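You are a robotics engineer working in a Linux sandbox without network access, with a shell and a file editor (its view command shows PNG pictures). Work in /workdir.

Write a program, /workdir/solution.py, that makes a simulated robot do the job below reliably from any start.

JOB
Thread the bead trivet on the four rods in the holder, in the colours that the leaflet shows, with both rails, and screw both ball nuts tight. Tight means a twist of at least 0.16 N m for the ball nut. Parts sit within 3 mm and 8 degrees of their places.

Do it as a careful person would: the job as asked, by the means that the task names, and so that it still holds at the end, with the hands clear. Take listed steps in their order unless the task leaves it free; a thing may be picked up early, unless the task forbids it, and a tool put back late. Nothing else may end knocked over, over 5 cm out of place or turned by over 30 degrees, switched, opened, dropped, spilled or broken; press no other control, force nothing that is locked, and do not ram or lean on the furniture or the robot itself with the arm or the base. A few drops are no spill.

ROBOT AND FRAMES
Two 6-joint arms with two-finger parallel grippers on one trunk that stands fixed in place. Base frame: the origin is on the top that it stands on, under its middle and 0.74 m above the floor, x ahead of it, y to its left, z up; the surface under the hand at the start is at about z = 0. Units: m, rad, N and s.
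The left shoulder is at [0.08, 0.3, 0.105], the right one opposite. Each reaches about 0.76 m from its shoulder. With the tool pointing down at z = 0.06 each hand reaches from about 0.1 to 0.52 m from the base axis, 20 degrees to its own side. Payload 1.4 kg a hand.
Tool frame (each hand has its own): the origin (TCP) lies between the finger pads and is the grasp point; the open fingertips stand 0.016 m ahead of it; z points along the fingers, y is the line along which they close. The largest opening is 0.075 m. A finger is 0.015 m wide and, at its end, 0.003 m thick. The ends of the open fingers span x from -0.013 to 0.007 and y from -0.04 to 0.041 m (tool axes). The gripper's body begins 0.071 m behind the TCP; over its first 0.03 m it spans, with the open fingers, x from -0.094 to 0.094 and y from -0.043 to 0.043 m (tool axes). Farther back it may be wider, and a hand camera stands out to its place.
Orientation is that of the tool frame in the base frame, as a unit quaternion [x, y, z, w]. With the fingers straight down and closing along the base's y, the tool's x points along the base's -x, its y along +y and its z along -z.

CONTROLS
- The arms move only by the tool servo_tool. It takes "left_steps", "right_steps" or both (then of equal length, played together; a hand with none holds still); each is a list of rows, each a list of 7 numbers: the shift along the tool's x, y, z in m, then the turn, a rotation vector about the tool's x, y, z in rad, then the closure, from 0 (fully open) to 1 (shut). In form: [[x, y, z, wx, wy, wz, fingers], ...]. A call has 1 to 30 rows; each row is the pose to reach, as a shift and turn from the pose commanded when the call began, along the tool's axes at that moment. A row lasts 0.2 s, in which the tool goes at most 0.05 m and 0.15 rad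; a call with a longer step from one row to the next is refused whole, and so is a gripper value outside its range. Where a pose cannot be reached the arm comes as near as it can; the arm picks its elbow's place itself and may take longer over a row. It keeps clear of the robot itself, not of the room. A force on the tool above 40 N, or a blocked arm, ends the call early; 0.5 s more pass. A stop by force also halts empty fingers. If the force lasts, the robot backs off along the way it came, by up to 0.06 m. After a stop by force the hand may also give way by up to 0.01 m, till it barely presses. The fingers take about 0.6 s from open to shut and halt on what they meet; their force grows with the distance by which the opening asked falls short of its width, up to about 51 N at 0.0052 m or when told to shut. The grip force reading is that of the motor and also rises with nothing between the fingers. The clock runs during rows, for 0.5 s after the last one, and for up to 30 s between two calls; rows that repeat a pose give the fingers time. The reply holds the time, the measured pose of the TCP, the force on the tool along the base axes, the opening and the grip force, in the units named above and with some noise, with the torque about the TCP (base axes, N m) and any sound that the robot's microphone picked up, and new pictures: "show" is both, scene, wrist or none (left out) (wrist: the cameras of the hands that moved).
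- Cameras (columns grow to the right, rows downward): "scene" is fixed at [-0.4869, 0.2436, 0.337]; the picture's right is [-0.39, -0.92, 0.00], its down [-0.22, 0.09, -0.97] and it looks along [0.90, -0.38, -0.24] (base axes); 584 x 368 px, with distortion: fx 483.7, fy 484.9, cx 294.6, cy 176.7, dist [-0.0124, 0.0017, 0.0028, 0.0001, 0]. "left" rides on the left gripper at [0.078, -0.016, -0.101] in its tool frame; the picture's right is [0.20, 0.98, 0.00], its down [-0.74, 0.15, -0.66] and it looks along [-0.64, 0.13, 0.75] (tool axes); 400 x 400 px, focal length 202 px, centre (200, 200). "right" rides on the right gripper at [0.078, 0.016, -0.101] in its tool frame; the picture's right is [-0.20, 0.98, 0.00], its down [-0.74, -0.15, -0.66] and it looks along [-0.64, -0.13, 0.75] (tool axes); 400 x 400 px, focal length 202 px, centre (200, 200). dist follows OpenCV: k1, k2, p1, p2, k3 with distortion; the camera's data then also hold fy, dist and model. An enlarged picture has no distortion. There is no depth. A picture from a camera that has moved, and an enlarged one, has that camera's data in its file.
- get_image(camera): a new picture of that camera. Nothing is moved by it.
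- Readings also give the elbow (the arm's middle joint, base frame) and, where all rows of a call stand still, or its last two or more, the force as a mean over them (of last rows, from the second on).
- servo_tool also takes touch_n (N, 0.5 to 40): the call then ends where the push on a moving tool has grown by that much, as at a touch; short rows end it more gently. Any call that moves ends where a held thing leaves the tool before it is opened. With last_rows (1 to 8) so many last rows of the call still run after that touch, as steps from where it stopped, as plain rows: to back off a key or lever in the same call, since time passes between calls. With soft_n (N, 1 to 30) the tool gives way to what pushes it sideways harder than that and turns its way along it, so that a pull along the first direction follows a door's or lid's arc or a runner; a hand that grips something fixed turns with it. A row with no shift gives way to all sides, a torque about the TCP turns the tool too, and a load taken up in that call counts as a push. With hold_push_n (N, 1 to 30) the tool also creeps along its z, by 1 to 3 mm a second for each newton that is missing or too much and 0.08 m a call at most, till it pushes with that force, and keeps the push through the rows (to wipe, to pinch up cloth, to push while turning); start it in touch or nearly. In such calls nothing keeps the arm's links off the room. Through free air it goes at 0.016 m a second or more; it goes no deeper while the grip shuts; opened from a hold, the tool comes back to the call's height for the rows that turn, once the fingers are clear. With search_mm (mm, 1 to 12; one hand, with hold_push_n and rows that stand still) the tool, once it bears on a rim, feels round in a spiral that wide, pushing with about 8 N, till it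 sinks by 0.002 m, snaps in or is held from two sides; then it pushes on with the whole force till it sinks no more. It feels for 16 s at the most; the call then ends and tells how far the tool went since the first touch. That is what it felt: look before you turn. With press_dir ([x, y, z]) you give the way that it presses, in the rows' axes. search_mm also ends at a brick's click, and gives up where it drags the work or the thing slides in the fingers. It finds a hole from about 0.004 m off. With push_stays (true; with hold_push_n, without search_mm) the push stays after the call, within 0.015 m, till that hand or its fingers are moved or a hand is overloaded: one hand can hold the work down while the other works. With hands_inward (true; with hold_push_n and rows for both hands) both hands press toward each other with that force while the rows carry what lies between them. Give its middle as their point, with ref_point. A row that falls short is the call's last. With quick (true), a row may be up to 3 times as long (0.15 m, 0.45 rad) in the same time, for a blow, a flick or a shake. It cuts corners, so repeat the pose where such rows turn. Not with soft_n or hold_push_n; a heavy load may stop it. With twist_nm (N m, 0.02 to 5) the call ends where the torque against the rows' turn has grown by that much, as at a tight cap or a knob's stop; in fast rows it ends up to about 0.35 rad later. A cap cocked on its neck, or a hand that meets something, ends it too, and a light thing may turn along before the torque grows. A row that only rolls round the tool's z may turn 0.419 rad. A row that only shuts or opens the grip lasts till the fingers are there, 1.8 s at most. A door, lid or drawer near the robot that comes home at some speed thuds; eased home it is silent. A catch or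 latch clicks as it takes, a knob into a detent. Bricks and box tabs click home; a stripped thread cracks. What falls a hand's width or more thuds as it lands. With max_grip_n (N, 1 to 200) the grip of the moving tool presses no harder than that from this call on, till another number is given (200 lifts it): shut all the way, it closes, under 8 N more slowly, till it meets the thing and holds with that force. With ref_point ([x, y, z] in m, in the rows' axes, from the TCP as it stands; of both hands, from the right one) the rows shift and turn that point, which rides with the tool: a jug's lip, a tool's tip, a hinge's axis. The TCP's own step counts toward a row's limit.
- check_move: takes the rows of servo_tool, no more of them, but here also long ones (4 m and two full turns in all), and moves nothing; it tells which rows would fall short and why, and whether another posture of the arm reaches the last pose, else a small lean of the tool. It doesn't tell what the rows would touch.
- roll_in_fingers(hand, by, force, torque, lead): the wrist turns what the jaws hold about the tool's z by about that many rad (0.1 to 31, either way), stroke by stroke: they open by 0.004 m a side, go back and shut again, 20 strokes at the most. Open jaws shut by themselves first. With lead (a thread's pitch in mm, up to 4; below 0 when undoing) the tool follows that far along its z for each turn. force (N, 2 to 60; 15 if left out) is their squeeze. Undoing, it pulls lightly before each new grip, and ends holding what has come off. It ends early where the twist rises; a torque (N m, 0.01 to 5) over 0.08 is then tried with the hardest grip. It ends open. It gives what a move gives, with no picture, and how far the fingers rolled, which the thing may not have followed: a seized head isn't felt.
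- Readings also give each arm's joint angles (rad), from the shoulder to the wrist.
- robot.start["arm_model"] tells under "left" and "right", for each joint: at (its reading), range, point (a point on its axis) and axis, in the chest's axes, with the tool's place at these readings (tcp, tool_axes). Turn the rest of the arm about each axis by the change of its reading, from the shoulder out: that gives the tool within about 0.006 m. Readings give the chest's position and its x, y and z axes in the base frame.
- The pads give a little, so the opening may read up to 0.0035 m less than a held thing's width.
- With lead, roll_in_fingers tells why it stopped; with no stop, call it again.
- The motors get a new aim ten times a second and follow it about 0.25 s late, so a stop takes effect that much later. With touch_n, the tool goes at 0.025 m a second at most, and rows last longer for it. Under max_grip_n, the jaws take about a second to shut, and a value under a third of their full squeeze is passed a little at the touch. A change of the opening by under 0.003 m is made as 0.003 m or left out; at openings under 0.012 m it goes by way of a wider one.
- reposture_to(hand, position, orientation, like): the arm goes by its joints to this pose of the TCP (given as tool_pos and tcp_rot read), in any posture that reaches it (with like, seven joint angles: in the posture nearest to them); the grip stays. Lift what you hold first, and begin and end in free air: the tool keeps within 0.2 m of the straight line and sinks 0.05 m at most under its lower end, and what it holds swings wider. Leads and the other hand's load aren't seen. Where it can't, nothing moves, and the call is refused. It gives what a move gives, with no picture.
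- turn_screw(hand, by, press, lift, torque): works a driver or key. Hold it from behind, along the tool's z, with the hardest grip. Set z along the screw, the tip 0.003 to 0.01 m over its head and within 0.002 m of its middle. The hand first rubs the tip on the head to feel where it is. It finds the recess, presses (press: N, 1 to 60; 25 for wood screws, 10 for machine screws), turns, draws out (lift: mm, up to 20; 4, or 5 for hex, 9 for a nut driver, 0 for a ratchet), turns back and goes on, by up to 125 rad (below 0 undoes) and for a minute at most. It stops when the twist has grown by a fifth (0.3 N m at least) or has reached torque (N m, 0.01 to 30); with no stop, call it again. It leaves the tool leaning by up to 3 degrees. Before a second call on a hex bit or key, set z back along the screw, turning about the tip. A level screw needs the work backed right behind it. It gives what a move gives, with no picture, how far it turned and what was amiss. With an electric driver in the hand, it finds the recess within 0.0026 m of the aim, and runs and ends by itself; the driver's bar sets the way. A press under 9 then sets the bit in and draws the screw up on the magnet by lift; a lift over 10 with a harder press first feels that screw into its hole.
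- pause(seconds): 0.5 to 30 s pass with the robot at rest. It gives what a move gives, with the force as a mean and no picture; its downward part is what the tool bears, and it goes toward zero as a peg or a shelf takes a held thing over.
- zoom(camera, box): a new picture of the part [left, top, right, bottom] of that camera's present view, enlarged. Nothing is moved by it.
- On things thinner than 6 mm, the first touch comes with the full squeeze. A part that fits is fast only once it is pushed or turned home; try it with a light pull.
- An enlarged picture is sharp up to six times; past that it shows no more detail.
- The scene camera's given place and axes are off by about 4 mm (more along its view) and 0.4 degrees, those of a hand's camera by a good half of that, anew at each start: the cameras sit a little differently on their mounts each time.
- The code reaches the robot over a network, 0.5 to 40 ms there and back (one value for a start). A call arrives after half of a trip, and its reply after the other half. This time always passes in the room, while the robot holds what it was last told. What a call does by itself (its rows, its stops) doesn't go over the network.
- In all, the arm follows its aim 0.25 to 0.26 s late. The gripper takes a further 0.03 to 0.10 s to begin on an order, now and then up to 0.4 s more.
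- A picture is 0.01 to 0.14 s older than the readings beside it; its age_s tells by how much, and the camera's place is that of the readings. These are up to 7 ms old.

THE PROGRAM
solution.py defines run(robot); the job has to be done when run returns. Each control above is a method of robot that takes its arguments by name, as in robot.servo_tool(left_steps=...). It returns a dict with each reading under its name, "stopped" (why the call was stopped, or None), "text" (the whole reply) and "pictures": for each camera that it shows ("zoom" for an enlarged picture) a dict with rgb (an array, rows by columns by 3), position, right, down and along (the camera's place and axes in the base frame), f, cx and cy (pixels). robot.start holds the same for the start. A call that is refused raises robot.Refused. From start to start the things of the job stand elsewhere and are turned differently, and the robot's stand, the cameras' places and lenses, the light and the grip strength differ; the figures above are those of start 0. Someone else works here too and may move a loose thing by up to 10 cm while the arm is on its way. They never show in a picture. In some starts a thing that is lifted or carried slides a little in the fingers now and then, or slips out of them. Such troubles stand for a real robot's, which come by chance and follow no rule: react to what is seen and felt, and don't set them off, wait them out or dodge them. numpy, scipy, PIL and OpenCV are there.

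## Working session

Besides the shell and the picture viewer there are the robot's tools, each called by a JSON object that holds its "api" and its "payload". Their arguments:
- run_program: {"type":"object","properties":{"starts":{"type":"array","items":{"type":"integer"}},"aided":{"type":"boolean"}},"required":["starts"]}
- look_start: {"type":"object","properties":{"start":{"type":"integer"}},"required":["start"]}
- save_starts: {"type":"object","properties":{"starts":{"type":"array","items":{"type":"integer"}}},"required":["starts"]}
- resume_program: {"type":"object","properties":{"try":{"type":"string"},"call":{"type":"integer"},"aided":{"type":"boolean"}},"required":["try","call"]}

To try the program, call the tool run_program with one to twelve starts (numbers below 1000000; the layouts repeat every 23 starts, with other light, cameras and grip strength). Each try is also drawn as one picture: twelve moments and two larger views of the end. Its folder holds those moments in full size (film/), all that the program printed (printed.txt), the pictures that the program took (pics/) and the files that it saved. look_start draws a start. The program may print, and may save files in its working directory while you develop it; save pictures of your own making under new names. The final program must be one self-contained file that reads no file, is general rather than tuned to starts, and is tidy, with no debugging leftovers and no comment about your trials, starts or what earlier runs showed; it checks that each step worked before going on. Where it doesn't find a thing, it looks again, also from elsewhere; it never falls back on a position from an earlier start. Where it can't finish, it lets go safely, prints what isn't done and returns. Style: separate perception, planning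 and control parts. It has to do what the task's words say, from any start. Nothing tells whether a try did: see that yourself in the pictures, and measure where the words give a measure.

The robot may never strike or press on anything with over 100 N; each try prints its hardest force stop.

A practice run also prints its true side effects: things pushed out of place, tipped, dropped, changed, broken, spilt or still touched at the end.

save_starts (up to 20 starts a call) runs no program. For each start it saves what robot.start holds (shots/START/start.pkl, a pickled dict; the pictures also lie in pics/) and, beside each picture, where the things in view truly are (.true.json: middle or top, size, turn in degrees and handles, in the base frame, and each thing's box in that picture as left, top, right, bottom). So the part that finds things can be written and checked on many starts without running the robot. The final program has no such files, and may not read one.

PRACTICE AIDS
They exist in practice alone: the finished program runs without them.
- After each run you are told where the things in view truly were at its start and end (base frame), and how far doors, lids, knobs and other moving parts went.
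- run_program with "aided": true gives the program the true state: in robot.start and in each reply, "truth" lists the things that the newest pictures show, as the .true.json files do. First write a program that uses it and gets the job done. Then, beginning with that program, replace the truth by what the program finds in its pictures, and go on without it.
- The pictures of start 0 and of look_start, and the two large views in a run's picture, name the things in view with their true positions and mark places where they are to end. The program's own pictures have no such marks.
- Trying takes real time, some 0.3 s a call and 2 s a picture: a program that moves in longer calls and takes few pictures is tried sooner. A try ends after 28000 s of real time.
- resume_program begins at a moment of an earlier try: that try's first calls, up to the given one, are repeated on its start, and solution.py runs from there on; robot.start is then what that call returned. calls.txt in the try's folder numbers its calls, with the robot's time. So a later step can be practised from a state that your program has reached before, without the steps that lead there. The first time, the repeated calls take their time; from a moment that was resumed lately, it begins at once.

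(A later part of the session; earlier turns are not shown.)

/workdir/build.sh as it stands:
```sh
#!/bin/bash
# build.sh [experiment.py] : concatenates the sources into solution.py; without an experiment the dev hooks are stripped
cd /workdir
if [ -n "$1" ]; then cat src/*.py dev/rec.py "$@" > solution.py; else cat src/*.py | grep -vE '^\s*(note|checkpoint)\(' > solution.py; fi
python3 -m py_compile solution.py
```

```bash
cd /workdir && cat src/42_grasps.py src/44_plans.py
```

```text
# ---------------------------------------------------------------- grips, and where they work

STANDOFF, HOVER = 0.045, 0.016
YAWS = np.radians(np.arange(0, 360, 10))
FIRST_TURN, TURNING_OPENING = np.radians(60), 0.04
RAIL_PINCH = np.array([-0.002, 0.0, 0.0135])


@dataclass(eq=False)
class Grip:
    """A way of holding a part: its pose in the tool's frame when it is taken and when it is put."""
    approach: np.ndarray
    hold: np.ndarray
    cost: float = 0.0
    direct: bool = False
    room: float = 0.022

    def opening(self, kind):
        return width_of(kind) + self.room


def pinched(kind, tilt, lean=0, skew=0, offset=0.0, depth=0.009):
    """The pose of a part in the frame of a tool that holds it at these angles, in degrees."""
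    axes = hand_axes(*np.radians([skew, tilt, lean]))
    pinch = RAIL_PINCH if kind == "rail" else [-0.002, 0, depth]
    return inverse(frame(axes, middle_of(kind) + [offset, 0, 0.001 * (kind == "rail")] - axes @ pinch))


@lru_cache
def grips(kind):
    """Square grips, fit for threading, and awkward ones that get a part out of a corner."""
    def cost(tilt, lean=0, skew=0, offset=0.0):
        return (abs(tilt - 20) / 20) ** 2 + abs(lean) / 6 + abs(skew) / 12 + abs(offset) / 0.03

    found = [Grip(pinched(kind, tilt), pinched(kind, tilt), cost(tilt), True)
             for tilt in (-30, -15, 0, 10, 15, 20, 25, 30, 35, 40)]
    if kind == "rail":
        ways = itertools.product((0, 20, 35, 40), (-14, 0, 14), (-50, -22, 0, 22, 50), (-0.04, 0.0, 0.04))
        return found + [Grip(pinched(kind, *way), pinched(kind, way[0], offset=way[3]), cost(*way),
                             room=0.05 if abs(way[2]) > 30 else Grip.room) for way in ways if any(way[1:])]
    for way in itertools.product((-25, -10, 5, 20, 35, 45), (-16, -9, 0, 9, 16)):
        found.append(Grip(*[pinched(kind, *way, depth=0.011)] * 2, cost(*way) + 1, room=0.01))
    return found


@lru_cache
def resting_grips(kind, offset=0.0):
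    """Square grips by which a part is put down, however it lies in the fingers."""
    return [Grip(*[pinched(kind, tilt, offset=offset)] * 2, room=0.03) for tilt in range(-35, 46, 5)]


def resting_costs(kind, hold):
    """The grips by which a part that is held so may be put down, each with the cost of its slant then."""
    choices = resting_grips(kind, round(carry(inverse(hold), RAIL_PINCH)[0], 2) if kind == "rail" else 0.0)
    cosines = np.array([grip.hold[:3, 2] for grip in choices]) @ hold[:3, 2]
    slants = np.arccos(np.clip(np.abs(cosines) if kind in COLOURS else cosines, -1.0, 1.0))
    return dict(zip(choices, 50 * slants if kind == "rail" else 10 * slants + 4 * (slants > SLANT)))


def release_opening(kind):
    return width_of(kind) + 0.007


def sinking(kind):
    """How far below the highest tip of its rods a part's underside is taken before it is let go."""
    return {"rail": 0.018, "nut": 0.004}.get(kind, 0.015)


def turned(kind, poses):
    """The poses in which a part is as good as in the given ones."""
    turns = frame(about(2, np.array([0, np.pi]) if kind == "rail" else YAWS))
    return (np.reshape(poses, (-1, 1, 4, 4)) @ turns).reshape(-1, 4, 4)


def stances(part):
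    """The level poses by which a loose part's grips are reckoned."""
    return turned(part.kind, part.pose if part.kind == "rail" else frame(None, part.middle - middle_of(part.kind)))


def withdrawn(tool, distance):
    return tool @ frame(None, np.multiply.outer(distance, -UP))


def spun(pose, pivot, angles):
    """A pose turned about the z axis of another."""
    return pivot @ frame(about(2, angles)) @ inverse(pivot) @ pose


def mouth_of(rods):
    """Where, in the holder's frame, a part's underside first meets its rods."""
    return ROD_TIPS[rods].mean(0) * [1, 1, 0] + ROD_TIPS[rods].max(0) * UP


@dataclass(eq=False)
class Option:
    """A grip on a part in some pose, the pose of the tool for it, and how much it is disliked."""
    grip: Grip
    part: np.ndarray
    tool: np.ndarray
    cost: float


def rate(space, poses, choices, holds, path, room, least, enough):
    """Options for every grip at every pose whose path is in reach and clear."""
    if not len(poses) or not choices:
        return []
    tools = (poses[None] @ inverse(np.array(holds))[:, None]).reshape(-1, 4, 4)
    q = space.calibration.joints(path(tools[:, None]))
    slack = space.calibration.chain.slack(q).min(1)
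    usable = np.nonzero(slack > 0.05)[0]
    if not len(usable):
        return []
    gaps = room(q[usable]).reshape(len(usable), -1).min(1)
    strain = 0.6 * (q[usable, 0, 4] - np.pi / 2) ** 2 + 0.3 * q[usable, 0, 5] ** 2 + 0.05 / slack[usable]
    stretch = 3 * np.clip((0.95 - q[usable, 0, 2]) / 0.38, 0, 1) ** 2
    costs = strain + stretch + 4 * np.clip((enough - gaps) / (enough - least), 0, 1) ** 2
    return [Option(choices[k // len(poses)], poses[k % len(poses)], tools[k], cost + choices[k // len(poses)].cost)
            for k, cost, gap in zip(usable, costs, gaps) if gap > least]


def table_options(space, kind, poses, choices, held=False):
    """Ways to take a part from the table in these poses, or to set a held one down there."""
    options = []
    for opening in {grip.opening(kind) for grip in choices}:
        alike = [grip for grip in choices if grip.opening(kind) == opening]
        options += rate(space, poses, alike, [grip.hold if held else grip.approach for grip in alike],
                        lambda tools: withdrawn(tools, np.array([0, 0.5, 1]) * STANDOFF),
                        partial(space.clearance, opening=opening, fingertips=0.02), 0.005, 0.016)
    return options


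def rod_options(space, holder, kind, rods, choices):
    """Ways to bring a part over its rods and down onto them; a view along the row is disliked."""
    mouth = holder @ frame(None, mouth_of(rods))

    def path(tools):
        down = shifted(tools, np.multiply.outer([0, HOVER + 0.008, -sinking(kind)], UP))
        if kind == "nut":
            down = np.hstack([down, spun(down[:, 2:], mouth, -FIRST_TURN * np.arange(1, 5) / 4)])
        return np.hstack([down, withdrawn(down[:, -1:], np.array([0.015, 0.03]))])

    options = rate(space, turned(kind, mouth), choices, [grip.hold for grip in choices],
                   path, partial(space.clearance, opening=release_opening(kind)), 0.002 * (kind != "nut"), 0.007)
    for option in options:
        option.cost += 0.8 * (option.tool[:3, 1] @ holder[:3, 1]) ** 4
    return options


# ---------------------------------------------------------------- which arm takes which part where

@dataclass
class Move:
    """One carry of a part: onto its rods if it is direct, else to a better place on the table."""
    arm: object
    part: Part
    take: Option
    direct: bool
    cost: float


@dataclass
class Stroke:
    """The clockwise arc through which an arm can turn a nut: the grip, and the first and last heading."""
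    arm: object
    hold: np.ndarray
    first: float
    last: float
    cost: float

    @property
    def middle(self):
        return (self.first + self.last) / 2

    def tool(self, nut, yaw):
        return nut @ frame(about(2, yaw)) @ inverse(self.hold)

    def arc(self, nut, start, end, step):
        """Poses of the tool round a nut from one heading to another."""
        return self.tool(nut, np.linspace(start, end, int(abs(end - start) / step) + 3)[1:])

    def reached(self, nut, tool):
        """The heading at which a tool stands."""
        return self.middle + wrap(heading((inverse(nut) @ tool @ self.hold)[:3, 0]) - self.middle)


def assembly_steps(colours):
    """Every part with its rods, in the order in which they go on."""
    beads, rail = [(colour, [k % 4]) for k, colour in enumerate(colours)], [("rail", [0, 1, 2, 3])]
    return beads[:8] + rail + beads[8:] + rail + [("nut", [0]), ("nut", [3])]


def ways_onto(spaces, scene, kind, rods):
    """For each arm and grip, the best way of bringing such a part onto the rods."""
    direct, ways = [grip for grip in grips(kind) if grip.direct], {}
    for arm, space in spaces.items():
        options = rod_options(space([]), scene.holder, kind, rods, direct)
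        ways[arm] = {option.grip: option for option in sorted(options, key=lambda option: -option.cost)}
    return ways


def direct_moves(spaces, parts, onto):
    return [Move(arm, part, take, True, take.cost + onto[arm][take.grip].cost)
            for arm, space in spaces.items() for part in parts if part.upright
            for take in table_options(space([part]), part.kind, stances(part), list(onto[arm]))]


def free_spots(scene, kind, without=None):
    """Poses on the bare table in which such a part would lie well clear of everything else."""
    cells = scene.bare[(np.round(scene.bare / CELL) % 3 == 0).all(1)]
    yaws = np.radians(np.arange(0, 180, 20)) if kind == "rail" else np.zeros(1)
    poses = level_frame(cells[:, :1], cells[:, 1:], yaws).reshape(-1, 4, 4)
    half = np.array([RAIL[0] / 2 if kind == "rail" else 0.0, 0, 0])
    spine = carry(poses, np.linspace(-half, half, 7))[..., :2]
    others = [moved(p.pose, part_spheres(p.kind))[:, :2] for p in scene.loose if p is not without]
    on_bare = cKDTree(scene.bare).query(spine)[0].max(1) < CELL
    return poses[on_bare & (cKDTree(np.vstack(others + [[[9.0, 9.0]]])).query(spine)[0].min(1) > 0.055)]


def handy_spots(spaces, scene, kind, onto, without=None):
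    """Free spots from which such a part can be brought onto its rods, each with the cost of that."""
    spots, handy = free_spots(scene, kind, without), {}
    poses = turned(kind, spots)
    for arm, space in spaces.items():
        choices = sorted(onto[arm], key=lambda grip: onto[arm][grip].cost)[:3]
        for option in table_options(space([without]), kind, poses, choices):
            key, cost = spot_key(kind, option.part), option.cost + onto[arm][option.grip].cost
            if key not in handy or cost < handy[key][0]:
                handy[key] = cost, option.part
    return dict(sorted(handy.items(), key=lambda item: item[1][0])[:150 if kind == "rail" else 40])


def spot_key(kind, pose):
    along = pose[:2, 0] * (kind == "rail")
    return tuple(np.round(np.r_[pose[:2, 3], np.abs(along), np.prod(along)], 3))


def put_options(space, kind, handy, choices):
    """Ways to set a held part down on handy spots, with the cost of going on from there."""
    options = table_options(space, kind, turned(kind, [pose for _, pose in handy.values()]), choices, held=True)
    for option in options:
        option.cost += handy[spot_key(kind, option.part)][0]
    return options


def relay_moves(spaces, scene, parts, onto):
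    """Moves to places on the table from which a part, set upright, can then be brought onto its rods."""
    moves = []
    for part in parts:
        kind, handy = part.kind, handy_spots(spaces, scene, part.kind, onto, part)
        for arm, space in spaces.items():
            takes = {}
            for take in table_options(space([part]), kind, stances(part), grips(kind)):
                costs = resting_costs(kind, take.grip.hold if kind == "rail" else inverse(take.tool) @ part.pose)
                grip = min(costs, key=costs.get)
                take.cost += costs[grip]
                takes[grip] = min(take, takes.get(grip, take), key=lambda option: option.cost)
            choices = sorted(takes, key=lambda grip: takes[grip].cost)[:8]
            moves += [Move(arm, part, takes[put.grip], False, takes[put.grip].cost + put.cost)
                      for put in put_options(space([part]), kind, handy, choices)]
    return moves


def ways_down(space, scene, load, handy):
    """Ways to set a held part down as upright as may be: on handy spots, else on any free one."""
    costs = resting_costs(load.kind, load.pose)
    choices = sorted(costs, key=costs.get)[:6]
    options = (put_options(space, load.kind, handy, choices)
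               or table_options(space, load.kind, turned(load.kind, free_spots(scene, load.kind)), choices, True))
    for option in options:
        option.cost += costs[option.grip]
    return options


def nut_strokes(spaces, nut):
    """For each arm and some tilts of its hand, the widest arc through which it can turn a seated nut."""
    yaws, strokes = np.radians(np.arange(360, -360, -5)), []
    for (arm, space), tilt in itertools.product(spaces.items(), (15, 20, 25, 30, 35, 40)):
        hold, room = pinched("nut", tilt), space([])
        tools = shifted(nut, 0.005 * UP) @ frame(about(2, yaws)) @ inverse(hold)
        q = room.calibration.joints(np.stack([tools, withdrawn(tools, 0.008)], 1))
        usable = room.calibration.chain.slack(q).min(1) > 0.07
        usable[usable] = room.clearance(q[usable, 0], TURNING_OPENING) > 0.001
        runs, count = ndimage.label(usable)
        if count:
            arc = yaws[runs == 1 + np.bincount(runs)[1:].argmax()]
            spare = max(len(arc) - 27, 0) // 2
            first, last = arc[spare], arc[-1 - spare]
            if first - last > 0.6:
                strokes.append(Stroke(arm, hold, first, last, 8 / (first - last) + abs(tilt - 20) / 30))
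    return strokes
```

```bash
cd /workdir && ./build.sh exp/drops.py && python3 dev/lint.py | head -20; cat src/50_arm.py
```

```text
unused local sign in finger
unused local opening in finger
unused local self in tops
unused local self in sample
unused local second in common_shift
unused local least in tracks
unused local x in round_it
unused local y in round_it
unused local pattern in find_standing
unused local distance in find_standing
unused local image in read_drawing
unused local reach in profiles
unused local now in profiles
unused local shoulder in link_spheres
unused local without in __init__
unused local self in clearance
unused local opening in clearance
unused local load in clearance
unused local floor in clearance
unused local fingertips in clearance


# ======================================================================================
# Control
# ======================================================================================

class Setback(Exception):
    """A step did not work out."""


class Missing(Setback):
    """A part is not where it was thought to be."""


class Twisted(Setback):
    """A turn of the hand has met the torque that was to end it."""


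@dataclass(eq=False)
class Load(Part):
    """A held part, in the tool's frame, and how often this hold may yet be tried on the rods."""
    chances: int = 0


SHOULDER = np.eye(6)[1]


class Arm:
    """Moves one arm by its joints, making up for their friction, and takes its pictures."""

    FRICTION = np.array([[0.005, 0.019, 0.012, 0.012, 0.010, 0.009], [0.005, 0.019, 0.019, 0.012, 0.010, 0.009]])

    def __init__(self, robot, side):
        self.robot, self.side = robot, side
        self.chain = Chain(robot.start["arm_model"][side], np.array(robot.start["chest position"]))
        self.read(robot.start)
        picture = robot.start["pictures"][side]
        self.calibration = Calibration(self.chain, inverse(self.chain.forward(self.joints)) @ camera_pose(picture))
        self.focal, self.centre = picture["f"], np.array([picture["cx"], picture["cy"]])
        self.size = np.array(picture["rgb"].shape[1::-1])
        self.friction, self.settling = self.FRICTION.copy(), self.FRICTION[0] * 1.2
        self.closure, self.command, self.load = 0.0, self.joints, None
        self.rest()

    @property
    def tool(self):
        return self.calibration.tool(self.joints)

    @property
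    def holds(self):
        """Whether the fingers are as far apart as their load is wide."""
        return self.load is not None and abs(self.opening - width_of(self.load.kind) + 0.001) < 0.004

    def call(self, control, **arguments):
        try:
            return getattr(self.robot, control)(**arguments)
        except self.robot.Refused as refusal:
            raise Setback(f"the {self.side} arm refused a call: {refusal}") from refusal

    def read(self, reply):
        value = {name[len(self.side) + 1:]: v for name, v in reply.items() if name.startswith(self.side + "_")}
        self.joints = self.chain.fuse(np.array(value["joint angles"])[Chain.JOINTS],
                                      frame(Rotation.from_quat(value["tcp_rot"]).as_matrix(), value["tool_pos"]))
        self.opening, self.squeeze = value["width"], value["grip_force"]
        self.force = np.array(value["force"])

    def within_limits(self, q):
        return np.clip(q, self.chain.limits[:, 0] + 0.01, self.chain.limits[:, 1] - 0.01)

    def step_to(self, command):
        """Commands a posture close by, which the joints then take with the least tremor."""
        command = self.within_limits(command)
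        pose = self.chain.forward(command)
        self.read(self.call("reposture_to", hand=self.side, position=pose[:3, 3].tolist(),
                            orientation=Rotation.from_matrix(pose[:3, :3]).as_quat().tolist(),
                            like=np.insert(command, 2, 0.0).tolist()))
        self.command = command

    def rest(self):
        """Makes the present posture the commanded one, so that no joint creeps on."""
        self.step_to(self.joints)

    def play(self, commands, **options):
        """Sends joint commands as rows of 0.2 s each."""
        rows, last = [], self.command
        for command in self.within_limits(commands):
            step = gap_between(self.chain.forward(last), self.chain.forward(command))
            count = int(max(np.linalg.norm(step[:3]) / 0.044, np.linalg.norm(step[3:]) / 0.135)) + 1
            rows += list(np.linspace(last, command, count + 1)[1:])
            last = command
        for first in range(0, len(rows), 30):
            part = np.array(rows[first:first + 30])
            steps = inverse(self.chain.forward(self.command)) @ self.chain.forward(part)
            steps = np.c_[steps[:, :3, 3], rotvec(steps[:, :3, :3]), np.full(len(part), self.closure)]
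            reply = self.call("servo_tool", **{self.side + "_steps": steps.tolist()}, **options)
            self.command = part[-1]
            self.read(reply)
            if reply["stopped"]:
                self.rest()
                kind = Twisted if "torque grew" in reply["stopped"] else Setback
                raise kind(f"the {self.side} arm was stopped: {reply['stopped']}")

    def lead(self, change, least):
        """How far a command has to run ahead of each joint to move it that way."""
        return np.where(change > least, self.friction[0], np.where(change < -least, -self.friction[1], 0.0))

    def learn(self, change, rate=0.5):
        """Takes the friction of joints that have just slid from how far they trail their command."""
        for way, sign in enumerate((1, -1)):
            trail = np.clip(sign * (self.command - self.joints), -0.003, 2.2 * self.FRICTION[way])
            self.friction[way] += (sign * change > 0.012) * rate * (trail - self.friction[way])

    def follow(self, postures, pace=0.035):
        """Goes straight from posture to posture, at most `pace` metres a row, easing into each."""
        commands, last = [], self.joints
        for goal in postures:
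            step, change = gap_between(self.chain.forward(last), self.chain.forward(goal)), goal - last
            length = max(np.linalg.norm(step[:3]), 0.3 * np.linalg.norm(step[3:]),
                         0.25 * np.abs(change * JOINT_WEIGHTS).max())
            count = int(length / pace) + 1
            shares = np.arange(1, count + 1) / count
            if length > 0.06:
                shares = np.r_[0.3 / count, shares[:-1], 1 - 0.3 / count, 1.0]
            commands += list(last + shares[:, None] * change + self.lead(change, 0.004))
            last = goal
        self.play(commands + commands[-1:] * 2)
        self.learn(change, 0.3)

    def glide(self, goal, pace=0.012, **options):
        """Moves the tool along a straight line."""
        start, gap = self.tool, gap_between(self.tool, goal)
        count = int(max(np.linalg.norm(gap[:3]), 0.15 * np.linalg.norm(gap[3:])) / pace) + 1
        shares = np.arange(1, count + 1)[:, None] / count
        poses = frame(rot(shares * gap[3:]) @ start[:3, :3], start[:3, 3] + shares * gap[:3])
        self.sweep(poses, 0.003 / count, **options)

    def sweep(self, poses, least=0.004, **options):
        """Takes the tool through these poses, one a row; joints that move less than `least` get no lead."""
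        postures = self.calibration.joints(poses)
        postures = postures[self.chain.slack(postures) > -0.05]
        if not len(postures):
            raise Setback(f"the {self.side} arm cannot reach that far")
        commands = postures + self.lead(np.diff(np.vstack([self.joints, postures]), axis=0), least)
        self.play(list(commands) + [commands[-1]] * 2, **options)

    def come_to(self, goal, rate=0.6):
        """Comes down to a posture from the same side of every joint, so that play and friction repeat."""
        back = goal - [0.012, 0.016, 0.016, 0.02, 0.016, 0.016] - self.friction[1]
        if np.abs(goal - self.joints).max() > 0.06:
            self.play([back] * 2)
        else:
            self.step_to(back)
        self.step_to(goal + self.settling)
        self.play([self.command, self.command, goal])
        self.settling = np.clip(self.settling + rate * (goal - self.joints), -0.02, 0.05)

    def posture_for(self, tools):
        """The posture for a pose of the tool, or for the first of several that is in reach."""
        postures = self.calibration.joints(np.reshape(tools, (-1, 4, 4)))
        postures = postures[self.chain.slack(postures) > 0.02]
        if not len(postures):
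            raise Setback(f"the {self.side} arm cannot reach that pose")
        return postures[0]

    def swung(self, q, point, height):
        """The posture in which the shoulder alone has brought a point of the tool to a height."""
        for _ in range(2):
            rise = height - carry(self.calibration.tool(q), point)[2]
            q = q + SHOULDER * rise / self.chain.jacobian(q, point)[2, 1]
        return q

    def miss(self, goal, point):
        """By how much a point of the tool would miss its place in the goal if the shoulder swung it there."""
        there = self.swung(self.joints, point, carry(goal, point)[2])
        return gap_between(self.calibration.tool(there), goal, point)

    def aim(self, goal, point, gap, accept, tries=6):
        """Hovers so that a swing of the shoulder would bring the tool to the goal."""
        hover = self.swung(self.posture_for(goal), point, carry(goal, point)[2] + gap)
        for attempt in range(tries):
            self.come_to(hover, max(0.7 / (1 + attempt), 0.3))
            if accept(self.miss(goal, point)):
                break

    def dip(self, point, height, pace=0.003):
        """Lowers or lifts a point of the tool with the shoulder alone: the other joints stay stuck."""
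        start = self.joints
        change = self.swung(start, point, height) - start
        count = int(abs(height - carry(self.tool, point)[2]) / pace) + 1
        commands = start + np.arange(1, count + 1)[:, None] / count * change + self.lead(change, 0.001)
        self.play(list(commands) + [commands[-1]] * 2)

    def sink(self, point, height, tolerance):
        """Dips until the point is down, or something bears it."""
        if carry(self.tool, point)[2] > height + tolerance:
            self.dip(point, height)
        for _ in range(2):
            if carry(self.tool, point)[2] < height + tolerance or self.force[2] > 3.0:
                break
            more = self.swung(self.joints, point, height) - self.joints
            self.play(self.command + np.array([0.3, 0.6, 0.9, 0.9, 0.9])[:, None] * more)

    def open_to(self, opening, at_once=True):
        self.closure = float(np.clip(1 - opening / FULL_OPENING, 0, 1))
        for _ in range(3 * at_once):
            self.play([self.joints] * 2)
            if self.opening > opening - 0.003:
                break

    def shut(self, force):
        self.closure = 1.0
        for _ in range(4):
            self.play([self.joints] * 4, max_grip_n=force)
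            if self.squeeze > 0.7 * force or self.opening < 0.005:
                break

    def look(self):
        return View(self.call("get_image", camera=self.side)["pictures"][self.side], self.calibration, self.opening)

    def zoom(self, middle, half):
        """An enlarged picture round a pixel of the plain one."""
        half = int(np.clip(half, self.size.min() / 12, self.size.min() / 2))
        middle = np.clip(middle, half, self.size - half).round().astype(int)
        reply = self.call("zoom", camera=self.side, box=np.r_[middle - half, middle + half].tolist())
        return View(reply["pictures"]["zoom"], self.calibration, self.opening)

    def zoom_on(self, points, margin):
        """An enlarged picture that shows these points of the base frame, with a margin round them."""
        local = carry(inverse(self.calibration.camera(self.joints)), np.reshape(points, (-1, 3)))
        depth = np.maximum(local[:, 2:], 0.02)
        pixels, margins = local[:, :2] / depth * self.focal + self.centre, margin / depth * self.focal
        low, high = np.clip([(pixels - margins).min(0), (pixels + margins).max(0)], 0, self.size)
        return self.zoom((low + high) / 2, (high - low).max() / 2)

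    def close_up(self, kind, pose):
        points = carry(pose, box_corners(RAIL) if kind == "rail" else [middle_of(kind)])
        return self.zoom_on(points, 0.008 if kind == "rail" else 0.027)
```

{"api": "run_program", "payload": {"starts": [34,30,25,40]}}

```text
start 34: the program ran to its end; ended at 1340 s after 759 calls; force stops 0; side effects: none; picture: runs/027_start34/film.png
truly, at the start (base frame, m): trivet bead middle [0.188, 0.069, 0.015], turned -119.0 degrees; trivet bead middle [0.439, 0.368, 0.015], turned -143.0 degrees; trivet bead middle [0.385, 0.26, 0.015], turned -143.0 degrees; trivet bead middle [0.241, 0.163, 0.015], turned -119.0 degrees; trivet bead middle [0.471, 0.325, 0.015], turned -143.0 degrees; trivet bead middle [0.482, 0.4, 0.015], turned -143.0 degrees; trivet bead middle [0.352, 0.303, 0.015], turned -143.0 degrees; trivet bead middle [0.167, 0.142, 0.015], turned -119.0 degrees; trivet rail middle [0.652, 0.259, 0.007], turned -114.0 degrees; trivet bead middle [0.162, 0.022, 0.015], turned -119.0 degrees; trivet bead middle [0.396, 0.336, 0.015], turned -143.0 degrees; trivet bead middle [0.514, 0.357, 0.015], turned -143.0 degrees; trivet bead middle [0.214, 0.116, 0.015], turned -119.0 degrees; trivet bead middle [0.115, 0.048, 0.015], turned -119.0 degrees; trivet bead middle [0.141, 0.095, 0.015], turned -119.0 degrees; trivet bead middle [0.428, 0.292, 0.015], turned -143.0 degrees
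truly, at the end (base frame, m): trivet bead middle [0.427, 0.152, 0.035], turned -93.0 degrees; trivet bead middle [0.39, 0.113, 0.035], turned -106.0 degrees; trivet bead middle [0.378, 0.331, 0.015], turned -147.0 degrees; trivet bead middle [0.371, 0.095, 0.035], turned -54.0 degrees; trivet bead middle [0.536, 0.377, 0.016], turned 105.0 degrees; trivet bead middle [0.247, -0.031, 0.011], turned 94.0 degrees; trivet bead middle [0.167, 0.142, 0.015], turned -119.0 degrees; trivet rail middle [0.654, 0.258, 0.007], turned -114.0 degrees; trivet bead middle [0.162, 0.022, 0.015], turned -119.0 degrees; trivet bead middle [0.371, 0.096, 0.056], turned -76.0 degrees; trivet bead middle [0.518, 0.396, 0.015], turned -117.0 degrees; trivet bead middle [0.214, 0.116, 0.015], turned -119.0 degrees; trivet bead middle [0.409, 0.133, 0.035], turned 56.0 degrees; trivet bead middle [0.141, 0.095, 0.015], turned -119.0 degrees; trivet bead middle [0.416, 0.294, 0.015], turned -143.0 degrees; trivet rail middle [0.175, -0.146, 0.007], turned 65.0 degrees
59 !! injected drop near [351.3 171.4 180.2]
61 !! lost
148 !! injected drop near [411.2 261.8 112.1]
150 !! lost
248 !! injected drop near [134.3  64.2  89.4]
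250 !! lost
340 !! injected drop near [401.7 141.4 219.7]
342 !! lost
436 !! injected drop near [382.3 192.  212.8]
438 !! lost
522 !! the pink part lies another way up
537 !! injected drop near [368.5 176.3 166.6]
539 !! lost
582 !! the pink part lies another way up
585 !! the pink part lies another way up
588 !! the pink part lies another way up
591 !! the pink part is not where it was
631 !! the pink part lies another way up
635 !! the pink part lies another way up
Not done: pink on rod 2; pink on rod 3; cream on rod 4; rail on rod 1, 2, 3, 4; teal on rod 1; cream on rod 2; cream on rod 3; teal on rod 4; purple on rod 1; teal on rod 2; teal on rod 3; purple on rod 4; rail on rod 1, 2, 3, 4; nut on rod 1; nut on rod 4; tightening 2 of the nuts (the pink part lies another way up).

start 30: the program ran to its end; ended at 1697 s after 1256 calls; force stops 0; side effects: tv bead00 on the floor; picture: runs/027_start30/film.png
truly, at the start (base frame, m): trivet bead middle [0.484, -0.353, 0.015], turned -34.0 degrees; trivet bead middle [0.125, 0.059, 0.015], turned -44.0 degrees; trivet bead middle [0.24, 0.022, 0.015], turned -44.0 degrees; trivet bead middle [0.394, -0.293, 0.015], turned -34.0 degrees; trivet bead middle [0.162, 0.098, 0.015], turned -44.0 degrees; trivet bead middle [0.086, 0.096, 0.015], turned -44.0 degrees; trivet bead middle [0.202, -0.016, 0.015], turned -44.0 degrees; trivet bead middle [0.409, -0.368, 0.015], turned -34.0 degrees; trivet rail middle [0.28, 0.138, 0.007], turned -10.0 degrees; trivet bead middle [0.528, -0.384, 0.015], turned -34.0 degrees; trivet bead middle [0.163, 0.021, 0.015], turned -44.0 degrees; trivet bead middle [0.123, 0.135, 0.015], turned -44.0 degrees; trivet bead middle [0.439, -0.323, 0.015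], turned -34.0 degrees; trivet bead middle [0.498, -0.428, 0.015], turned -34.0 degrees; trivet bead middle [0.364, -0.337, 0.015], turned -34.0 degrees; trivet bead middle [0.453, -0.398, 0.015], turned -34.0 degrees
truly, at the end (base frame, m): trivet bead middle [0.38, -0.104, 0.035], turned -176.0 degrees; trivet bead middle [0.361, -0.085, 0.035], turned -177.0 degrees; trivet bead middle [0.399, -0.123, 0.035], turned 50.0 degrees; trivet bead middle [0.399, -0.123, 0.056], turned -168.0 degrees; trivet bead middle [0.342, -0.067, 0.035], turned -46.0 degrees; trivet bead middle [-0.079, -0.037, 0.012], turned 114.0 degrees; trivet bead middle [0.409, -0.368, 0.015], turned -34.0 degrees; trivet rail middle [0.28, 0.138, 0.007], turned -10.0 degrees; trivet bead middle [0.529, -0.385, 0.015], turned -34.0 degrees; trivet bead middle [0.293, -0.122, 0.012], turned -57.0 degrees; trivet bead middle [0.11, 0.132, 0.015], turned -54.0 degrees; trivet bead middle [0.44, -0.324, 0.015], turned -34.0 degrees; trivet bead middle [0.344, -0.266, 0.012], turned -59.0 degrees; trivet bead middle [0.365, -0.338, 0.015], turned -34.0 degrees; trivet bead middle [0.454, -0.399, 0.015], turned -34.0 degrees; trivet bead middle [0.122, 0.155, 0.016], turned -113.0 degrees
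59 !! injected drop near [299.6 -94.2 194.7]
61 !! lost
132 !! the purple part is not where it was
147 !! injected drop near [317.7 -70.3 246.9]
149 !! lost
255 !! injected drop near [357.8 -87.7 183.3]
260 !! the purple part is not on its rod
301 !! the purple part lies another way up
344 !! injected drop near [ 418.6 -212.3  159.3]
346 !! lost
431 !! injected drop near [ 400.3 -129.4  195.1]
436 !! the cream part is not on its rod
528 !! injected drop near [ 379.9 -108.   184.5]
533 !! the pink part is not on its rod
571 !! no way was found to take a pink part
609 !! no way was found to take a pink part
647 !! no way was found to take a pink part
685 !! no way was found to take a pink part
723 !! no way was found to take a pink part
761 !! no way was found to take a pink part
799 !! no way was found to take a pink part
837 !! no way was found to take a pink part
875 !! no way was found to take a pink part
913 !! no way was found to take a pink part
951 !! no way was found to take a pink part
989 !! no way was found to take a pink part
1027 !! no way was found to take a pink part
1065 !! no way was found to take a pink part
1103 !! no way was found to take a pink part
1141 !! no way was found to take a pink part
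1179 !! no way was found to take a pink part
1217 !! no way was found to take a pink part
1255 !! no way was found to take a pink part
Not done: pink on rod 2; pink on rod 3; cream on rod 4; rail on rod 1, 2, 3, 4; teal on rod 1; cream on rod 2; cream on rod 3; teal on rod 4; purple on rod 1; teal on rod 2; teal on rod 3; purple on rod 4; rail on rod 1, 2, 3, 4; nut on rod 1; nut on rod 4; tightening 2 of the nuts (no way was found to take a pink part).

start 25: the program ran to its end; ended at 970 s after 649 calls; force stops 0; side effects: none; picture: runs/027_start25/film.png
truly, at the start (base frame, m): trivet bead middle [0.34, -0.358, 0.015], turned -91.0 degrees; trivet bead middle [0.288, 0.235, 0.015], turned -84.0 degrees; trivet bead middle [0.353, 0.133, 0.015], turned -84.0 degrees; trivet bead middle [0.342, -0.25, 0.015], turned -91.0 degrees; trivet bead middle [0.342, 0.24, 0.015], turned -84.0 degrees; trivet bead middle [0.283, 0.288, 0.015], turned -84.0 degrees; trivet bead middle [0.287, -0.303, 0.015], turned -91.0 degrees; trivet rail middle [0.492, 0.228, 0.007], turned -84.0 degrees; trivet bead middle [0.339, -0.412, 0.015], turned -91.0 degrees; trivet bead middle [0.294, 0.181, 0.015], turned -84.0 degrees; trivet bead middle [0.336, 0.294, 0.015], turned -84.0 degrees; trivet bead middle [0.341, -0.304, 0.015], turned -91.0 degrees; trivet bead middle [0.285, -0.411, 0.015], turned -91.0 degrees; trivet bead middle [0.288, -0.249, 0.015], turned -91.0 degrees; trivet bead middle [0.286, -0.357, 0.015], turned -91.0 degrees; trivet bead middle [0.347, 0.187, 0.015], turned -84.0 degrees
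truly, at the end (base frame, m): trivet bead middle [0.345, -0.094, 0.056], turned 59.0 degrees; trivet bead middle [0.345, -0.067, 0.035], turned -153.0 degrees; trivet bead middle [0.345, -0.094, 0.035], turned -62.0 degrees; trivet bead middle [0.346, -0.12, 0.035], turned -40.0 degrees; trivet bead middle [0.343, 0.241, 0.015], turned -84.0 degrees; trivet bead middle [0.345, -0.041, 0.035], turned 59.0 degrees; trivet bead middle [0.33, 0.217, 0.016], turned -87.0 degrees; trivet rail middle [0.492, 0.228, 0.007], turned -84.0 degrees; trivet bead middle [0.339, -0.413, 0.015], turned -91.0 degrees; trivet bead middle [0.344, -0.12, 0.056], turned -121.0 degrees; trivet bead middle [0.337, 0.294, 0.015], turned -84.0 degrees; trivet bead middle [0.341, -0.305, 0.015], turned -91.0 degrees; trivet bead middle [0.362, -0.352, 0.015], turned -74.0 degrees; trivet bead middle [0.288, -0.25, 0.015], turned -91.0 degrees; trivet bead middle [0.286, -0.358, 0.015], turned -91.0 degrees; trivet bead middle [0.348, 0.187, 0.015], turned -84.0 degrees
60 !! injected drop near [316.3 -25.3 216.1]
62 !! lost
157 !! injected drop near [368.1 100.8 146.7]
159 !! lost
242 !! injected drop near [ 379.2 -249.4  149.8]
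244 !! lost
334 !! injected drop near [362.4  96.8 179.5]
336 !! lost
378 !! the pink part lies another way up
381 !! the pink part lies another way up
447 !! injected drop near [ 348.3 -121.3  186.9]
452 !! the cream part is not on its rod
542 !! the pink part lies another way up
577 !! injected drop near [289.9 -81.1 158.9]
579 !! lost
all 6 threaded

start 40: the program ran to its end; ended at 1022 s after 738 calls; force stops 0; side effects: none; picture: runs/027_start40/film.png
truly, at the start (base frame, m): trivet bead middle [0.597, -0.343, 0.015], turned -37.0 degrees; trivet bead middle [0.173, 0.048, 0.015], turned -43.0 degrees; trivet bead middle [0.289, 0.014, 0.015], turned -43.0 degrees; trivet bead middle [0.511, -0.278, 0.015], turned -37.0 degrees; trivet bead middle [0.21, 0.088, 0.015], turned -43.0 degrees; trivet bead middle [0.134, 0.085, 0.015], turned -43.0 degrees; trivet bead middle [0.252, -0.025, 0.015], turned -43.0 degrees; trivet bead middle [0.521, -0.354, 0.015], turned -37.0 degrees; trivet rail middle [0.371, 0.105, 0.007], turned 130.0 degrees; trivet bead middle [0.64, -0.376, 0.015], turned -37.0 degrees; trivet bead middle [0.213, 0.011, 0.015], turned -43.0 degrees; trivet bead middle [0.17, 0.125, 0.015], turned -43.0 degrees; trivet bead middle [0.554, -0.311, 0.015], turned -37.0 degrees; trivet bead middle [0.607, -0.419, 0.015], turned -37.0 degrees; trivet bead middle [0.478, -0.321, 0.015], turned -37.0 degrees; trivet bead middle [0.564, -0.386, 0.015], turned -37.0 degrees
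truly, at the end (base frame, m): trivet bead middle [0.378, -0.103, 0.035], turned -6.0 degrees; trivet bead middle [0.244, 0.035, 0.016], turned 0.0 degrees; trivet bead middle [0.475, 0.049, 0.012], turned 11.0 degrees; trivet bead middle [0.416, -0.14, 0.056], turned 7.0 degrees; trivet bead middle [0.205, 0.093, 0.015], turned -43.0 degrees; trivet bead middle [0.561, -0.039, 0.011], turned 176.0 degrees; trivet bead middle [0.435, -0.159, 0.035], turned -107.0 degrees; trivet bead middle [0.523, -0.355, 0.015], turned -37.0 degrees; trivet rail middle [0.371, 0.105, 0.007], turned 130.0 degrees; trivet bead middle [0.641, -0.378, 0.015], turned -37.0 degrees; trivet bead middle [0.414, -0.481, 0.011], turned -157.0 degrees; trivet bead middle [0.435, -0.159, 0.056], turned -95.0 degrees; trivet bead middle [0.556, -0.312, 0.015], turned -37.0 degrees; trivet bead middle [0.416, -0.14, 0.035], turned -32.0 degrees; trivet bead middle [0.48, -0.322, 0.015], turned -37.0 degrees; trivet bead middle [0.566, -0.387, 0.015], turned -37.0 degrees
60 !! injected drop near [ 455.3 -220.8  143.8]
62 !! lost
144 !! injected drop near [ 371.7 -124.4  233.1]
146 !! lost
241 !! injected drop near [ 385.2 -112.7  182.9]
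245 !! the purple part is not on its rod
286 !! the purple part is not where it was
326 !! the purple part is not where it was
418 !! injected drop near [368.2 -97.  193.9]
423 !! the pink part is not on its rod
506 !! injected drop near [299.8 -78.6 165.9]
508 !! lost
572 !! the cream part has rolled in the fingers
641 !! injected drop near [ 422.1 -187.   191.9]
643 !! lost
686 !! the pink part lies another way up
all 6 threaded
```

```bash
cd /workdir; tail -75 runs/027_start34/log.txt | cut -c1-230; echo; grep -n -A14 "^5[0-9][0-9] \(stock\|!!\)" runs/027_start30/log.txt | head -30 | cut -c1-400
```

```text
643   down [ 0.3 -0.5  1.4  1.7 -4.5  1.8] [-0.4 -0.3  0.2]
646   part sup 0.87 n 38 moved [ 0.2 -0.2 -0.   0.   0.   0. ]
646   axis 0.9 [-0.7  0.7 57.3]
646   held [-1.6  0.  -0.4] 0.0236
646 == put by left [240. 540.   0.] 6.3 slant 24
649   part sup 1.00 n 38 moved [-0.8  0.3 -2.6  0.   0.   0. ]
649   axis 8.1 [ 7.5  3.  56.7]
651   set [-0.8  1.  -3.3 29.3  7.1 -9. ] [-2.2 -0.7  4.5]
653 == pink [1] left [240. 540.   0.] False 1.4
656   part sup 0.97 n 72 moved [ 0.8  1.3 -1.   0.   0.   0. ]
656   stands 2
663   part sup 1.00 n 72 moved [-0.1 -0.1 -0.1  0.   0.   0. ]
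663   at [-0.8 -0.3 -0.  -2.2  0.5  1.1] elbow 2.23
664   down [-0.3 -0.   1.6  2.3 -2.9 -0.3] [ 0.1 -0.6  1.1]
668   part sup 0.97 n 38 moved [ 0.5  0.8 -1.   0.   0.   0. ]
668   axis 1.3 [-1.2  0.4 57.3]
668   held [-0.9  0.2 -0.4] 0.0236
668 == put by left [330. 420.   0.] 1.4 slant 0
670   part sup 1.00 n 38 moved [-0.  -0.   0.1  0.   0.   0. ]
670   axis 0.3 [ 0.3 -0.  57.3]
672   set [  3.4   1.7  -0.2  15.  -28.1   0.9] [-0.9  0.1  4.7]
674 == pink [1] left [330. 420.   0.] False 1.5
677   part sup 0.96 n 72 moved [ 3.6  2.1 -3.5  0.   0.   0. ]
677   stands 1
681   part sup 0.90 n 72 moved [ 0.8 -2.1  0.1  0.   0.   0. ]
681   at [ 1.  -2.1 -0.  -0.2 -2.1 -0.6] elbow 2.36
685   part sup 0.88 n 72 moved [-0.2 -0.1  0.2  0.   0.   0. ]
685   at [-0.8 -0.6 -0.   3.5  1.5  1.3] elbow 2.35
686   down [-0.6 -0.5  0.6  3.7 -0.3  1.5] [-2.  -1.1  3.3]
690   part sup 1.00 n 38 moved [ 0.6  0.4 -0.4  0.   0.   0. ]
690   axis 1.4 [ 1.  -1.  57.3]
690   held [-0.   0.2 -0.2] 0.0236
690 == put by left [360. 480.   0.] 1.4 slant 0
692   part sup 1.00 n 38 moved [-0. -0.  0.  0.  0.  0.]
692   axis 1.1 [ 0.7 -0.8 57.3]
695   set [  1.1   0.3  -0.8   9.6 -18.2   3.4] [-1.6 -1.4  5.2]
697 == pink [1] left [360. 480.   0.] False 1.5
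700   part sup 0.99 n 72 moved [ 2.7  2.  -2.7  0.   0.   0. ]
700   stands 2
704   part sup 1.00 n 72 moved [ 0.8 -1.4  0.2  0.   0.   0. ]
704   at [ 1.5 -1.  -0.  -3.  -1.3  3.3] elbow 2.04
705   down [ 1.8 -0.9  0.2 -0.5 -1.9  2.9] [-0.9 -0.9  0.2]
709   part sup 1.00 n 38 moved [ 0.4  0.4 -0.4  0.   0.   0. ]
709   axis 1.8 [-1.  -1.6 57.3]
709   held [-1.5  0.1  0.7] 0.0236
709 == put by left [390. 510.   0.] 1.4 slant 0
711   part sup 1.00 n 38 moved [-0. -0.  0.  0.  0.  0.]
711   axis 1.5 [ 0.2 -1.5 57.3]
714   set [  1.3   2.3  -1.   16.3 -15.9   2.7] [-2.3 -0.9  3.8]
716 == pink [1] left [390. 510.   0.] False 1.5
719   part sup 1.00 n 72 moved [ 1.3  1.1 -2.1  0.   0.   0. ]
719   stands 2
723   part sup 0.99 n 72 moved [ 0.9 -0.5  0.3  0.   0.   0. ]
723   at [ 0.9 -0.5 -0.  -3.9  2.4  0.7] elbow 1.74
725   down [ 1.6 -0.8  1.7 -1.5 -2.1 -1.6] [-1.  -0.5 -0.4]
729   part sup 0.97 n 38 moved [-0.   0.2 -0.5  0.   0.   0. ]
729   axis 3.1 [-2.3 -2.  57.2]
729   held [-1.3  0.2 -0.9] 0.0236
729 == put by left [240.   0.   0.] 1.4 slant 0
731   part sup 1.00 n 38 moved [ 0.1 -0.1  0.5  0.   0.   0. ]
731   axis 11.8 [ 8.9 -7.6 56.1]
733   set [  0.5  -2.1  -3.5 -11.   -8.5  -0.3] [-1.2  1.3  4.9]
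735 == pink [1] right [240.   0.   0.] False 1.5
739   part sup 0.97 n 72 moved [ 0.6  0.6 -1.2  0.   0.   0. ]
739   stands 1
746   part sup 1.00 n 72 moved [0.2 0.4 0.7 0.  0.  0. ]
746   at [-0.5 -0.3 -0.  -3.2  1.2 -0.9] elbow 2.00
748   down [-0.5  0.1  0.2 -3.3 -0.5 -0.5] [-0.5 -1.6 -0.4]
752   part sup 1.00 n 38 moved [ 0.1 -0.1 -0.5  0.   0.   0. ]
752   axis 2.2 [ 2.2 -0.1 57.3]
752   held [ 0.3 -0.1  0.2] 0.0236
752 == put by right [240. -30.   0.] 1.4 slant 0
754   part sup 1.00 n 38 moved [ 0.   0.1 -0.1  0.   0.   0. ]
754   axis 2.1 [ 2.   0.1 57.3]
756   set [  1.    1.2  -2.1  15.3 -12.   -0.1] [-1.2 -1.7  3.4]

213:528 !! injected drop near [ 379.9 -108.   184.5]
214-533   holder sup 0.81 n 301 doubt 0.21 moved [ 0.3  0.  -0.9 -0.5  0.5  0.3]
215-533   share 0.14285714285714285
216:533 !! the pink part is not on its rod
217:571 stock [('rail', 600, -287), ('rail', 283, 138), ('nut', 262, -130), ('nut', 307, -197), ('purple', 346, -272), ('purple', 128, 158), ('teal', 369, -345), ('teal', 458, -406), ('teal', 443, -332), ('teal', 530, -393), ('cream', 414, -376), ('cream', 115, 134), ('cream', 295, -128)]
218:571 !! no way was found to take a pink part
219-609 stock [('rail', 597, -285), ('rail', 285, 138), ('nut', 307, -197), ('nut', 262, -130), ('purple', 347, -271), ('purple', 127, 157), ('teal', 443, -330), ('teal', 368, -345), ('teal', 458, -404), ('teal', 531, -391), ('cream', 414, -374), ('cream', 115, 134), ('cream', 296, -128)]
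220-609 !! no way was found to take a pink part
221-647 stock [('rail', 282, 136), ('rail', 596, -285), ('nut', 261, -130), ('nut', 306, -197), ('purple', 347, -272), ('purple', 128, 157), ('teal', 367, -345), ('teal', 455, -405), ('teal', 442, -330), ('teal', 528, -391), ('cream', 412, -375), ('cream', 114, 134), ('cream', 296, -128)]
222-647 !! no way was found to take a pink part
223-685 stock [('rail', 597, -285), ('rail', 287, 138), ('nut', 307, -198), ('nut', 264, -129), ('purple', 345, -273), ('purple', 129, 158), ('teal', 441, -331), ('teal', 371, -344), ('teal', 459, -405), ('teal', 534, -390), ('cream', 117, 134), ('cream', 415, -375), ('cream', 297, -129)]
224-685 !! no way was found to take a pink part
225-723 stock [('rail', 598, -286), ('rail', 284, 138), ('nut', 308, -198), ('nut', 264, -129), ('purple', 346, -273), ('purple', 127, 157), ('teal', 442, -332), ('teal', 370, -344), ('teal', 458, -404), ('teal', 533, -390), ('cream', 414, -374), ('cream', 115, 133), ('cream', 296, -129)]
226-723 !! no way was found to take a pink part
227-761 stock [('rail', 597, -286), ('rail', 282, 138), ('nut', 307, -198), ('nut', 264, -129), ('purple', 345, -273), ('purple', 128, 157), ('teal', 441, -332), ('teal', 369, -344), ('teal', 458, -405), ('teal', 531, -390), ('cream', 414, -375), ('cream', 295, -129), ('cream', 115, 135)]
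228-761 !! no way was found to take a pink part
229-799 stock [('rail', 600, -286), ('rail', 282, 138), ('nut', 308, -198), ('nut', 262, -129), ('purple', 347, -273), ('purple', 129, 157), ('teal', 368, -346), ('teal', 443, -332), ('teal', 456, -405), ('teal', 531, -393), ('cream', 412, -374), ('cream', 116, 134), ('cream', 297, -129)]
230-799 !! no way was found to take a pink part
231-837 stock [('rail', 601, -283), ('rail', 286, 138), ('nut', 262, -128), ('nut', 307, -196), ('purple', 346, -270), ('purple', 128, 157), ('teal', 370, -344), ('teal', 445, -329), ('teal', 455, -404), ('teal', 531, -389), ('cream', 115, 134), ('cream', 415, -376), ('cream', 296, -126)]
232-837 !! no way was found to take a pink part
```

```bash
cd /workdir && cat src/29_looks.py src/17_scene.py; cat tmp/m.py
```

```text
# ---------------------------------------------------------------- parts and holder from close by

CELL = 0.01


def outline(kind, pose, view):
    """Points round a part as the view shows it."""
    if kind == "rail":
        return carry(pose, box_corners(RAIL + 0.001, -0.0005))
    return carry(pose, ball_edges(kind, carry(inverse(pose), view.pose[:3, 3]), 24)[:, :3])


def fit_part(views, kind, pose, shift, turn=(0.0, 0.0, 0.0)):
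    """The pose of a part that lies within about that shift and, for a rail, that turn of a guess."""
    spread = np.r_[np.multiply(turn, kind == "rail"), np.broadcast_to(shift, 3)]
    return fit_edges(views, partial(part_edges, kind), pose, spread)


def measure_part(view, kind, guesses, shift, turn=0.02):
    """A part's pose near the first guess, else sought more widely round each; None if it does not show."""
    fit = fit_part([view], kind, guesses[0], shift, np.multiply(turn, [1.0, 1.5, 1.0]))
    for guess in guesses:
        if fit.support < 0.7:
            wider = fit_part([view], kind, guess, 2 * shift, np.multiply(turn, [3.0, 6.0, 3.0]))
            fit = wider if wider.support > fit.support + 0.1 else fit
    note("  part sup %.2f n %d" % (fit.support, fit.count), "moved", gap_between(guesses[0], fit.pose) * 1e3)
    return fit.pose if fit.support > 0.45 else None


def refind_rail(view, pose):
    """The rail that the view shows best, first sought where it was; None if it shows none."""
    guesses = [pose] + [found for _, found in RAIL_PATTERN.search(view, 2, 0.4)]
    fits = [fit_part([view], "rail", guess, 0.005, (0.01, 0.01, 0.06)) for guess in guesses]
    near = [fit for fit in fits if fit.support > 0.6 and np.linalg.norm(gap_between(fit.pose, pose)[:3]) < 0.035]
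    best = max(near or fits, key=lambda fit: fit.support)
    fits = [best] + [fit_part([view], "rail", best.pose @ frame(None, [shift, 0, 0]), 0.003, (0.01, 0.01, 0.02))
                     for shift in (-PITCH, PITCH)]
    best = max(fits, key=lambda fit: fit.support)
    note("  rail fits", [(round(f.support, 2), f.count) for f in fits])
    return max(turned("rail", best.pose), key=lambda p: p[:3, 0] @ pose[:3, 0]) if best.support > 0.6 else None


def lies_loose(ball, scene):
    """Whether an outline is that of a ball on the table, and not of one in the leaflet or on the rods."""
    place, eye = carry(inverse(scene.holder), [ball.place, ball.view.pose[:3, 3]])
    stacked = behind_box(place[None], (eye - place)[None], box_corners([SOCKET[0], 0.03, scene.tops().max()]))[0]
    return abs(ball.excess) < 0.15 and not stacked and ball.view.shows(ball.view.pixels(ball.ray))


def fit_holder(views, scene, doubt):
    """The holder's pose in the views; doubt is how far the rods' tips may be from where they were last seen."""
    spread = np.diag(np.r_[np.full(3, 1.5 * doubt + 0.002), np.full(3, doubt)])
    spread[3:, :3] = np.cross(ROD_TIPS.mean(0), spread[:3, :3].T).T
    return fit_edges(views, partial(holder_edges, scene.stack()), scene.holder, spread)


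def colour_share(view, scene):
    """What share of the last threaded bead's place shows its colour; None if the place is out of sight."""
    *others, bead = scene.stack()
    eye = carry(inverse(scene.holder), view.pose[:3, 3])
    normals = DIRECTIONS[::10]
    normals = normals[(normals @ unit(eye - bead.middle) > 0.5) & (np.abs(normals[:, 2]) < 0.8)]
    points = bead.middle + BEAD_RADIUS * normals
    pixels = view.project(carry(scene.holder, points[~hidden(others, points, eye)]))
    pixels = pixels[view.shows(pixels)]
    if len(pixels) < 15:
        return None
    return np.mean([name_colour(rgb, dimness=2.0) == bead.kind for rgb in view.sample(view.rgb, pixels)])


def shows_threaded(view, scene):
    """Whether the view shows the last threaded part on its rods; None if it does not tell."""
    last = scene.stack()[-1]
    if last.kind in COLOURS:
        share = colour_share(view, scene)
        note("  share", share)
        return None if share is None else share > 0.55
    rise = 0.006 if last.kind == "nut" else 0.0
    fit = fit_part([view], last.kind, scene.holder @ shifted(last.pose, rise * UP), 0.003, (0.01, 0.02, 0.01))
    note("  seen %.2f %d" % (fit.support, fit.count), gap_between(scene.holder @ last.pose, fit.pose) * 1e3)
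    return None if fit.count < 25 else fit.support > 0.3


def bare_table(views):
    """The cells of the table round which the views show nothing but table."""
    axes = np.arange(0.0, 0.7, CELL), np.arange(-0.7, 0.7, CELL)
    cells = np.stack(np.meshgrid(*axes, [0.0], indexing="ij"), -1)[:, :, 0]
    green, total = np.zeros((2,) + cells.shape[:2])
    for view in views:
        pixels = view.project(cells)
        weight = view.shows(pixels) / np.linalg.norm(cells - view.pose[:3, 3], axis=-1) ** 4
        green, total = green + weight * view.sample(view.surfaces, pixels)[..., TABLE], total + weight
    return cells[ndimage.distance_transform_edt(green > 0.6 * total) > 3][:, :2]


# ---------------------------------------------------------------- what stands on the table

@dataclass(eq=False)
class Part:
    """A bead, nut or rail; its frame lies in the middle of its underside."""
    kind: str
    pose: np.ndarray

    @property
    def place(self):
        return self.pose[:3, 3]

    @property
    def middle(self):
        return carry(self.pose, middle_of(self.kind))

    @property
    def upright(self):
        return self.pose[2, 2] > np.cos(SLANT)


def middle_of(kind):
    return np.array([0, 0, {"rail": RAIL[2] / 2, "nut": NUT_DEPTH}.get(kind, BEAD_HEIGHT / 2)])


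def height_of(kind):
    return {"rail": RAIL[2], "nut": NUT_DEPTH + NUT_RADIUS * NUT_STRETCH}.get(kind, BEAD_HEIGHT)


def width_of(kind):
    return {"rail": RAIL[1], "nut": 2 * NUT_RADIUS}.get(kind, 2 * BEAD_RADIUS)


def stretch_of(kind):
    return NUT_STRETCH if kind == "nut" else BEAD_STRETCH


@dataclass
class Scene:
    holder: np.ndarray
    leaflet: np.ndarray
    loose: list
    bare: np.ndarray = None
    threaded: list = field(default_factory=list)
    dropped: set = field(default_factory=set)

    def tops(self):
        """Height of the stack on each rod."""
        return np.array([SOCKET[2] + sum(height_of(kind) for kind, rods in self.threaded if rod in rods)
                         for rod in range(4)])

    def stack(self):
        """The threaded parts in the holder's frame."""
        tops, parts = np.full(4, SOCKET[2]), []
        for kind, rods in self.threaded:
            parts.append(Part(kind, frame(None, [ROD_TIPS[rods, 0].mean(), 0, tops[rods].max()])))
            tops[rods] += height_of(kind)
        return parts
import sys; sys.path.insert(0,'dev')
from lib import *
ims=[]
for a in sys.argv[3:]:
    if a.startswith('runs'): T=Try(a); continue
    for i in range(int(a.split('-')[0]),int(a.split('-')[-1])+1):
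        if i in T.calls and isinstance(T.calls[i][2],dict):
            for p in T.calls[i][2]['pictures'].values():
                im=p['rgb'][:,:,::-1].copy(); cv2.putText(im,str(i),(5,25),0,.9,(0,0,255),2); ims.append(im)
mont(ims,int(sys.argv[1]),float(sys.argv[2]))
```

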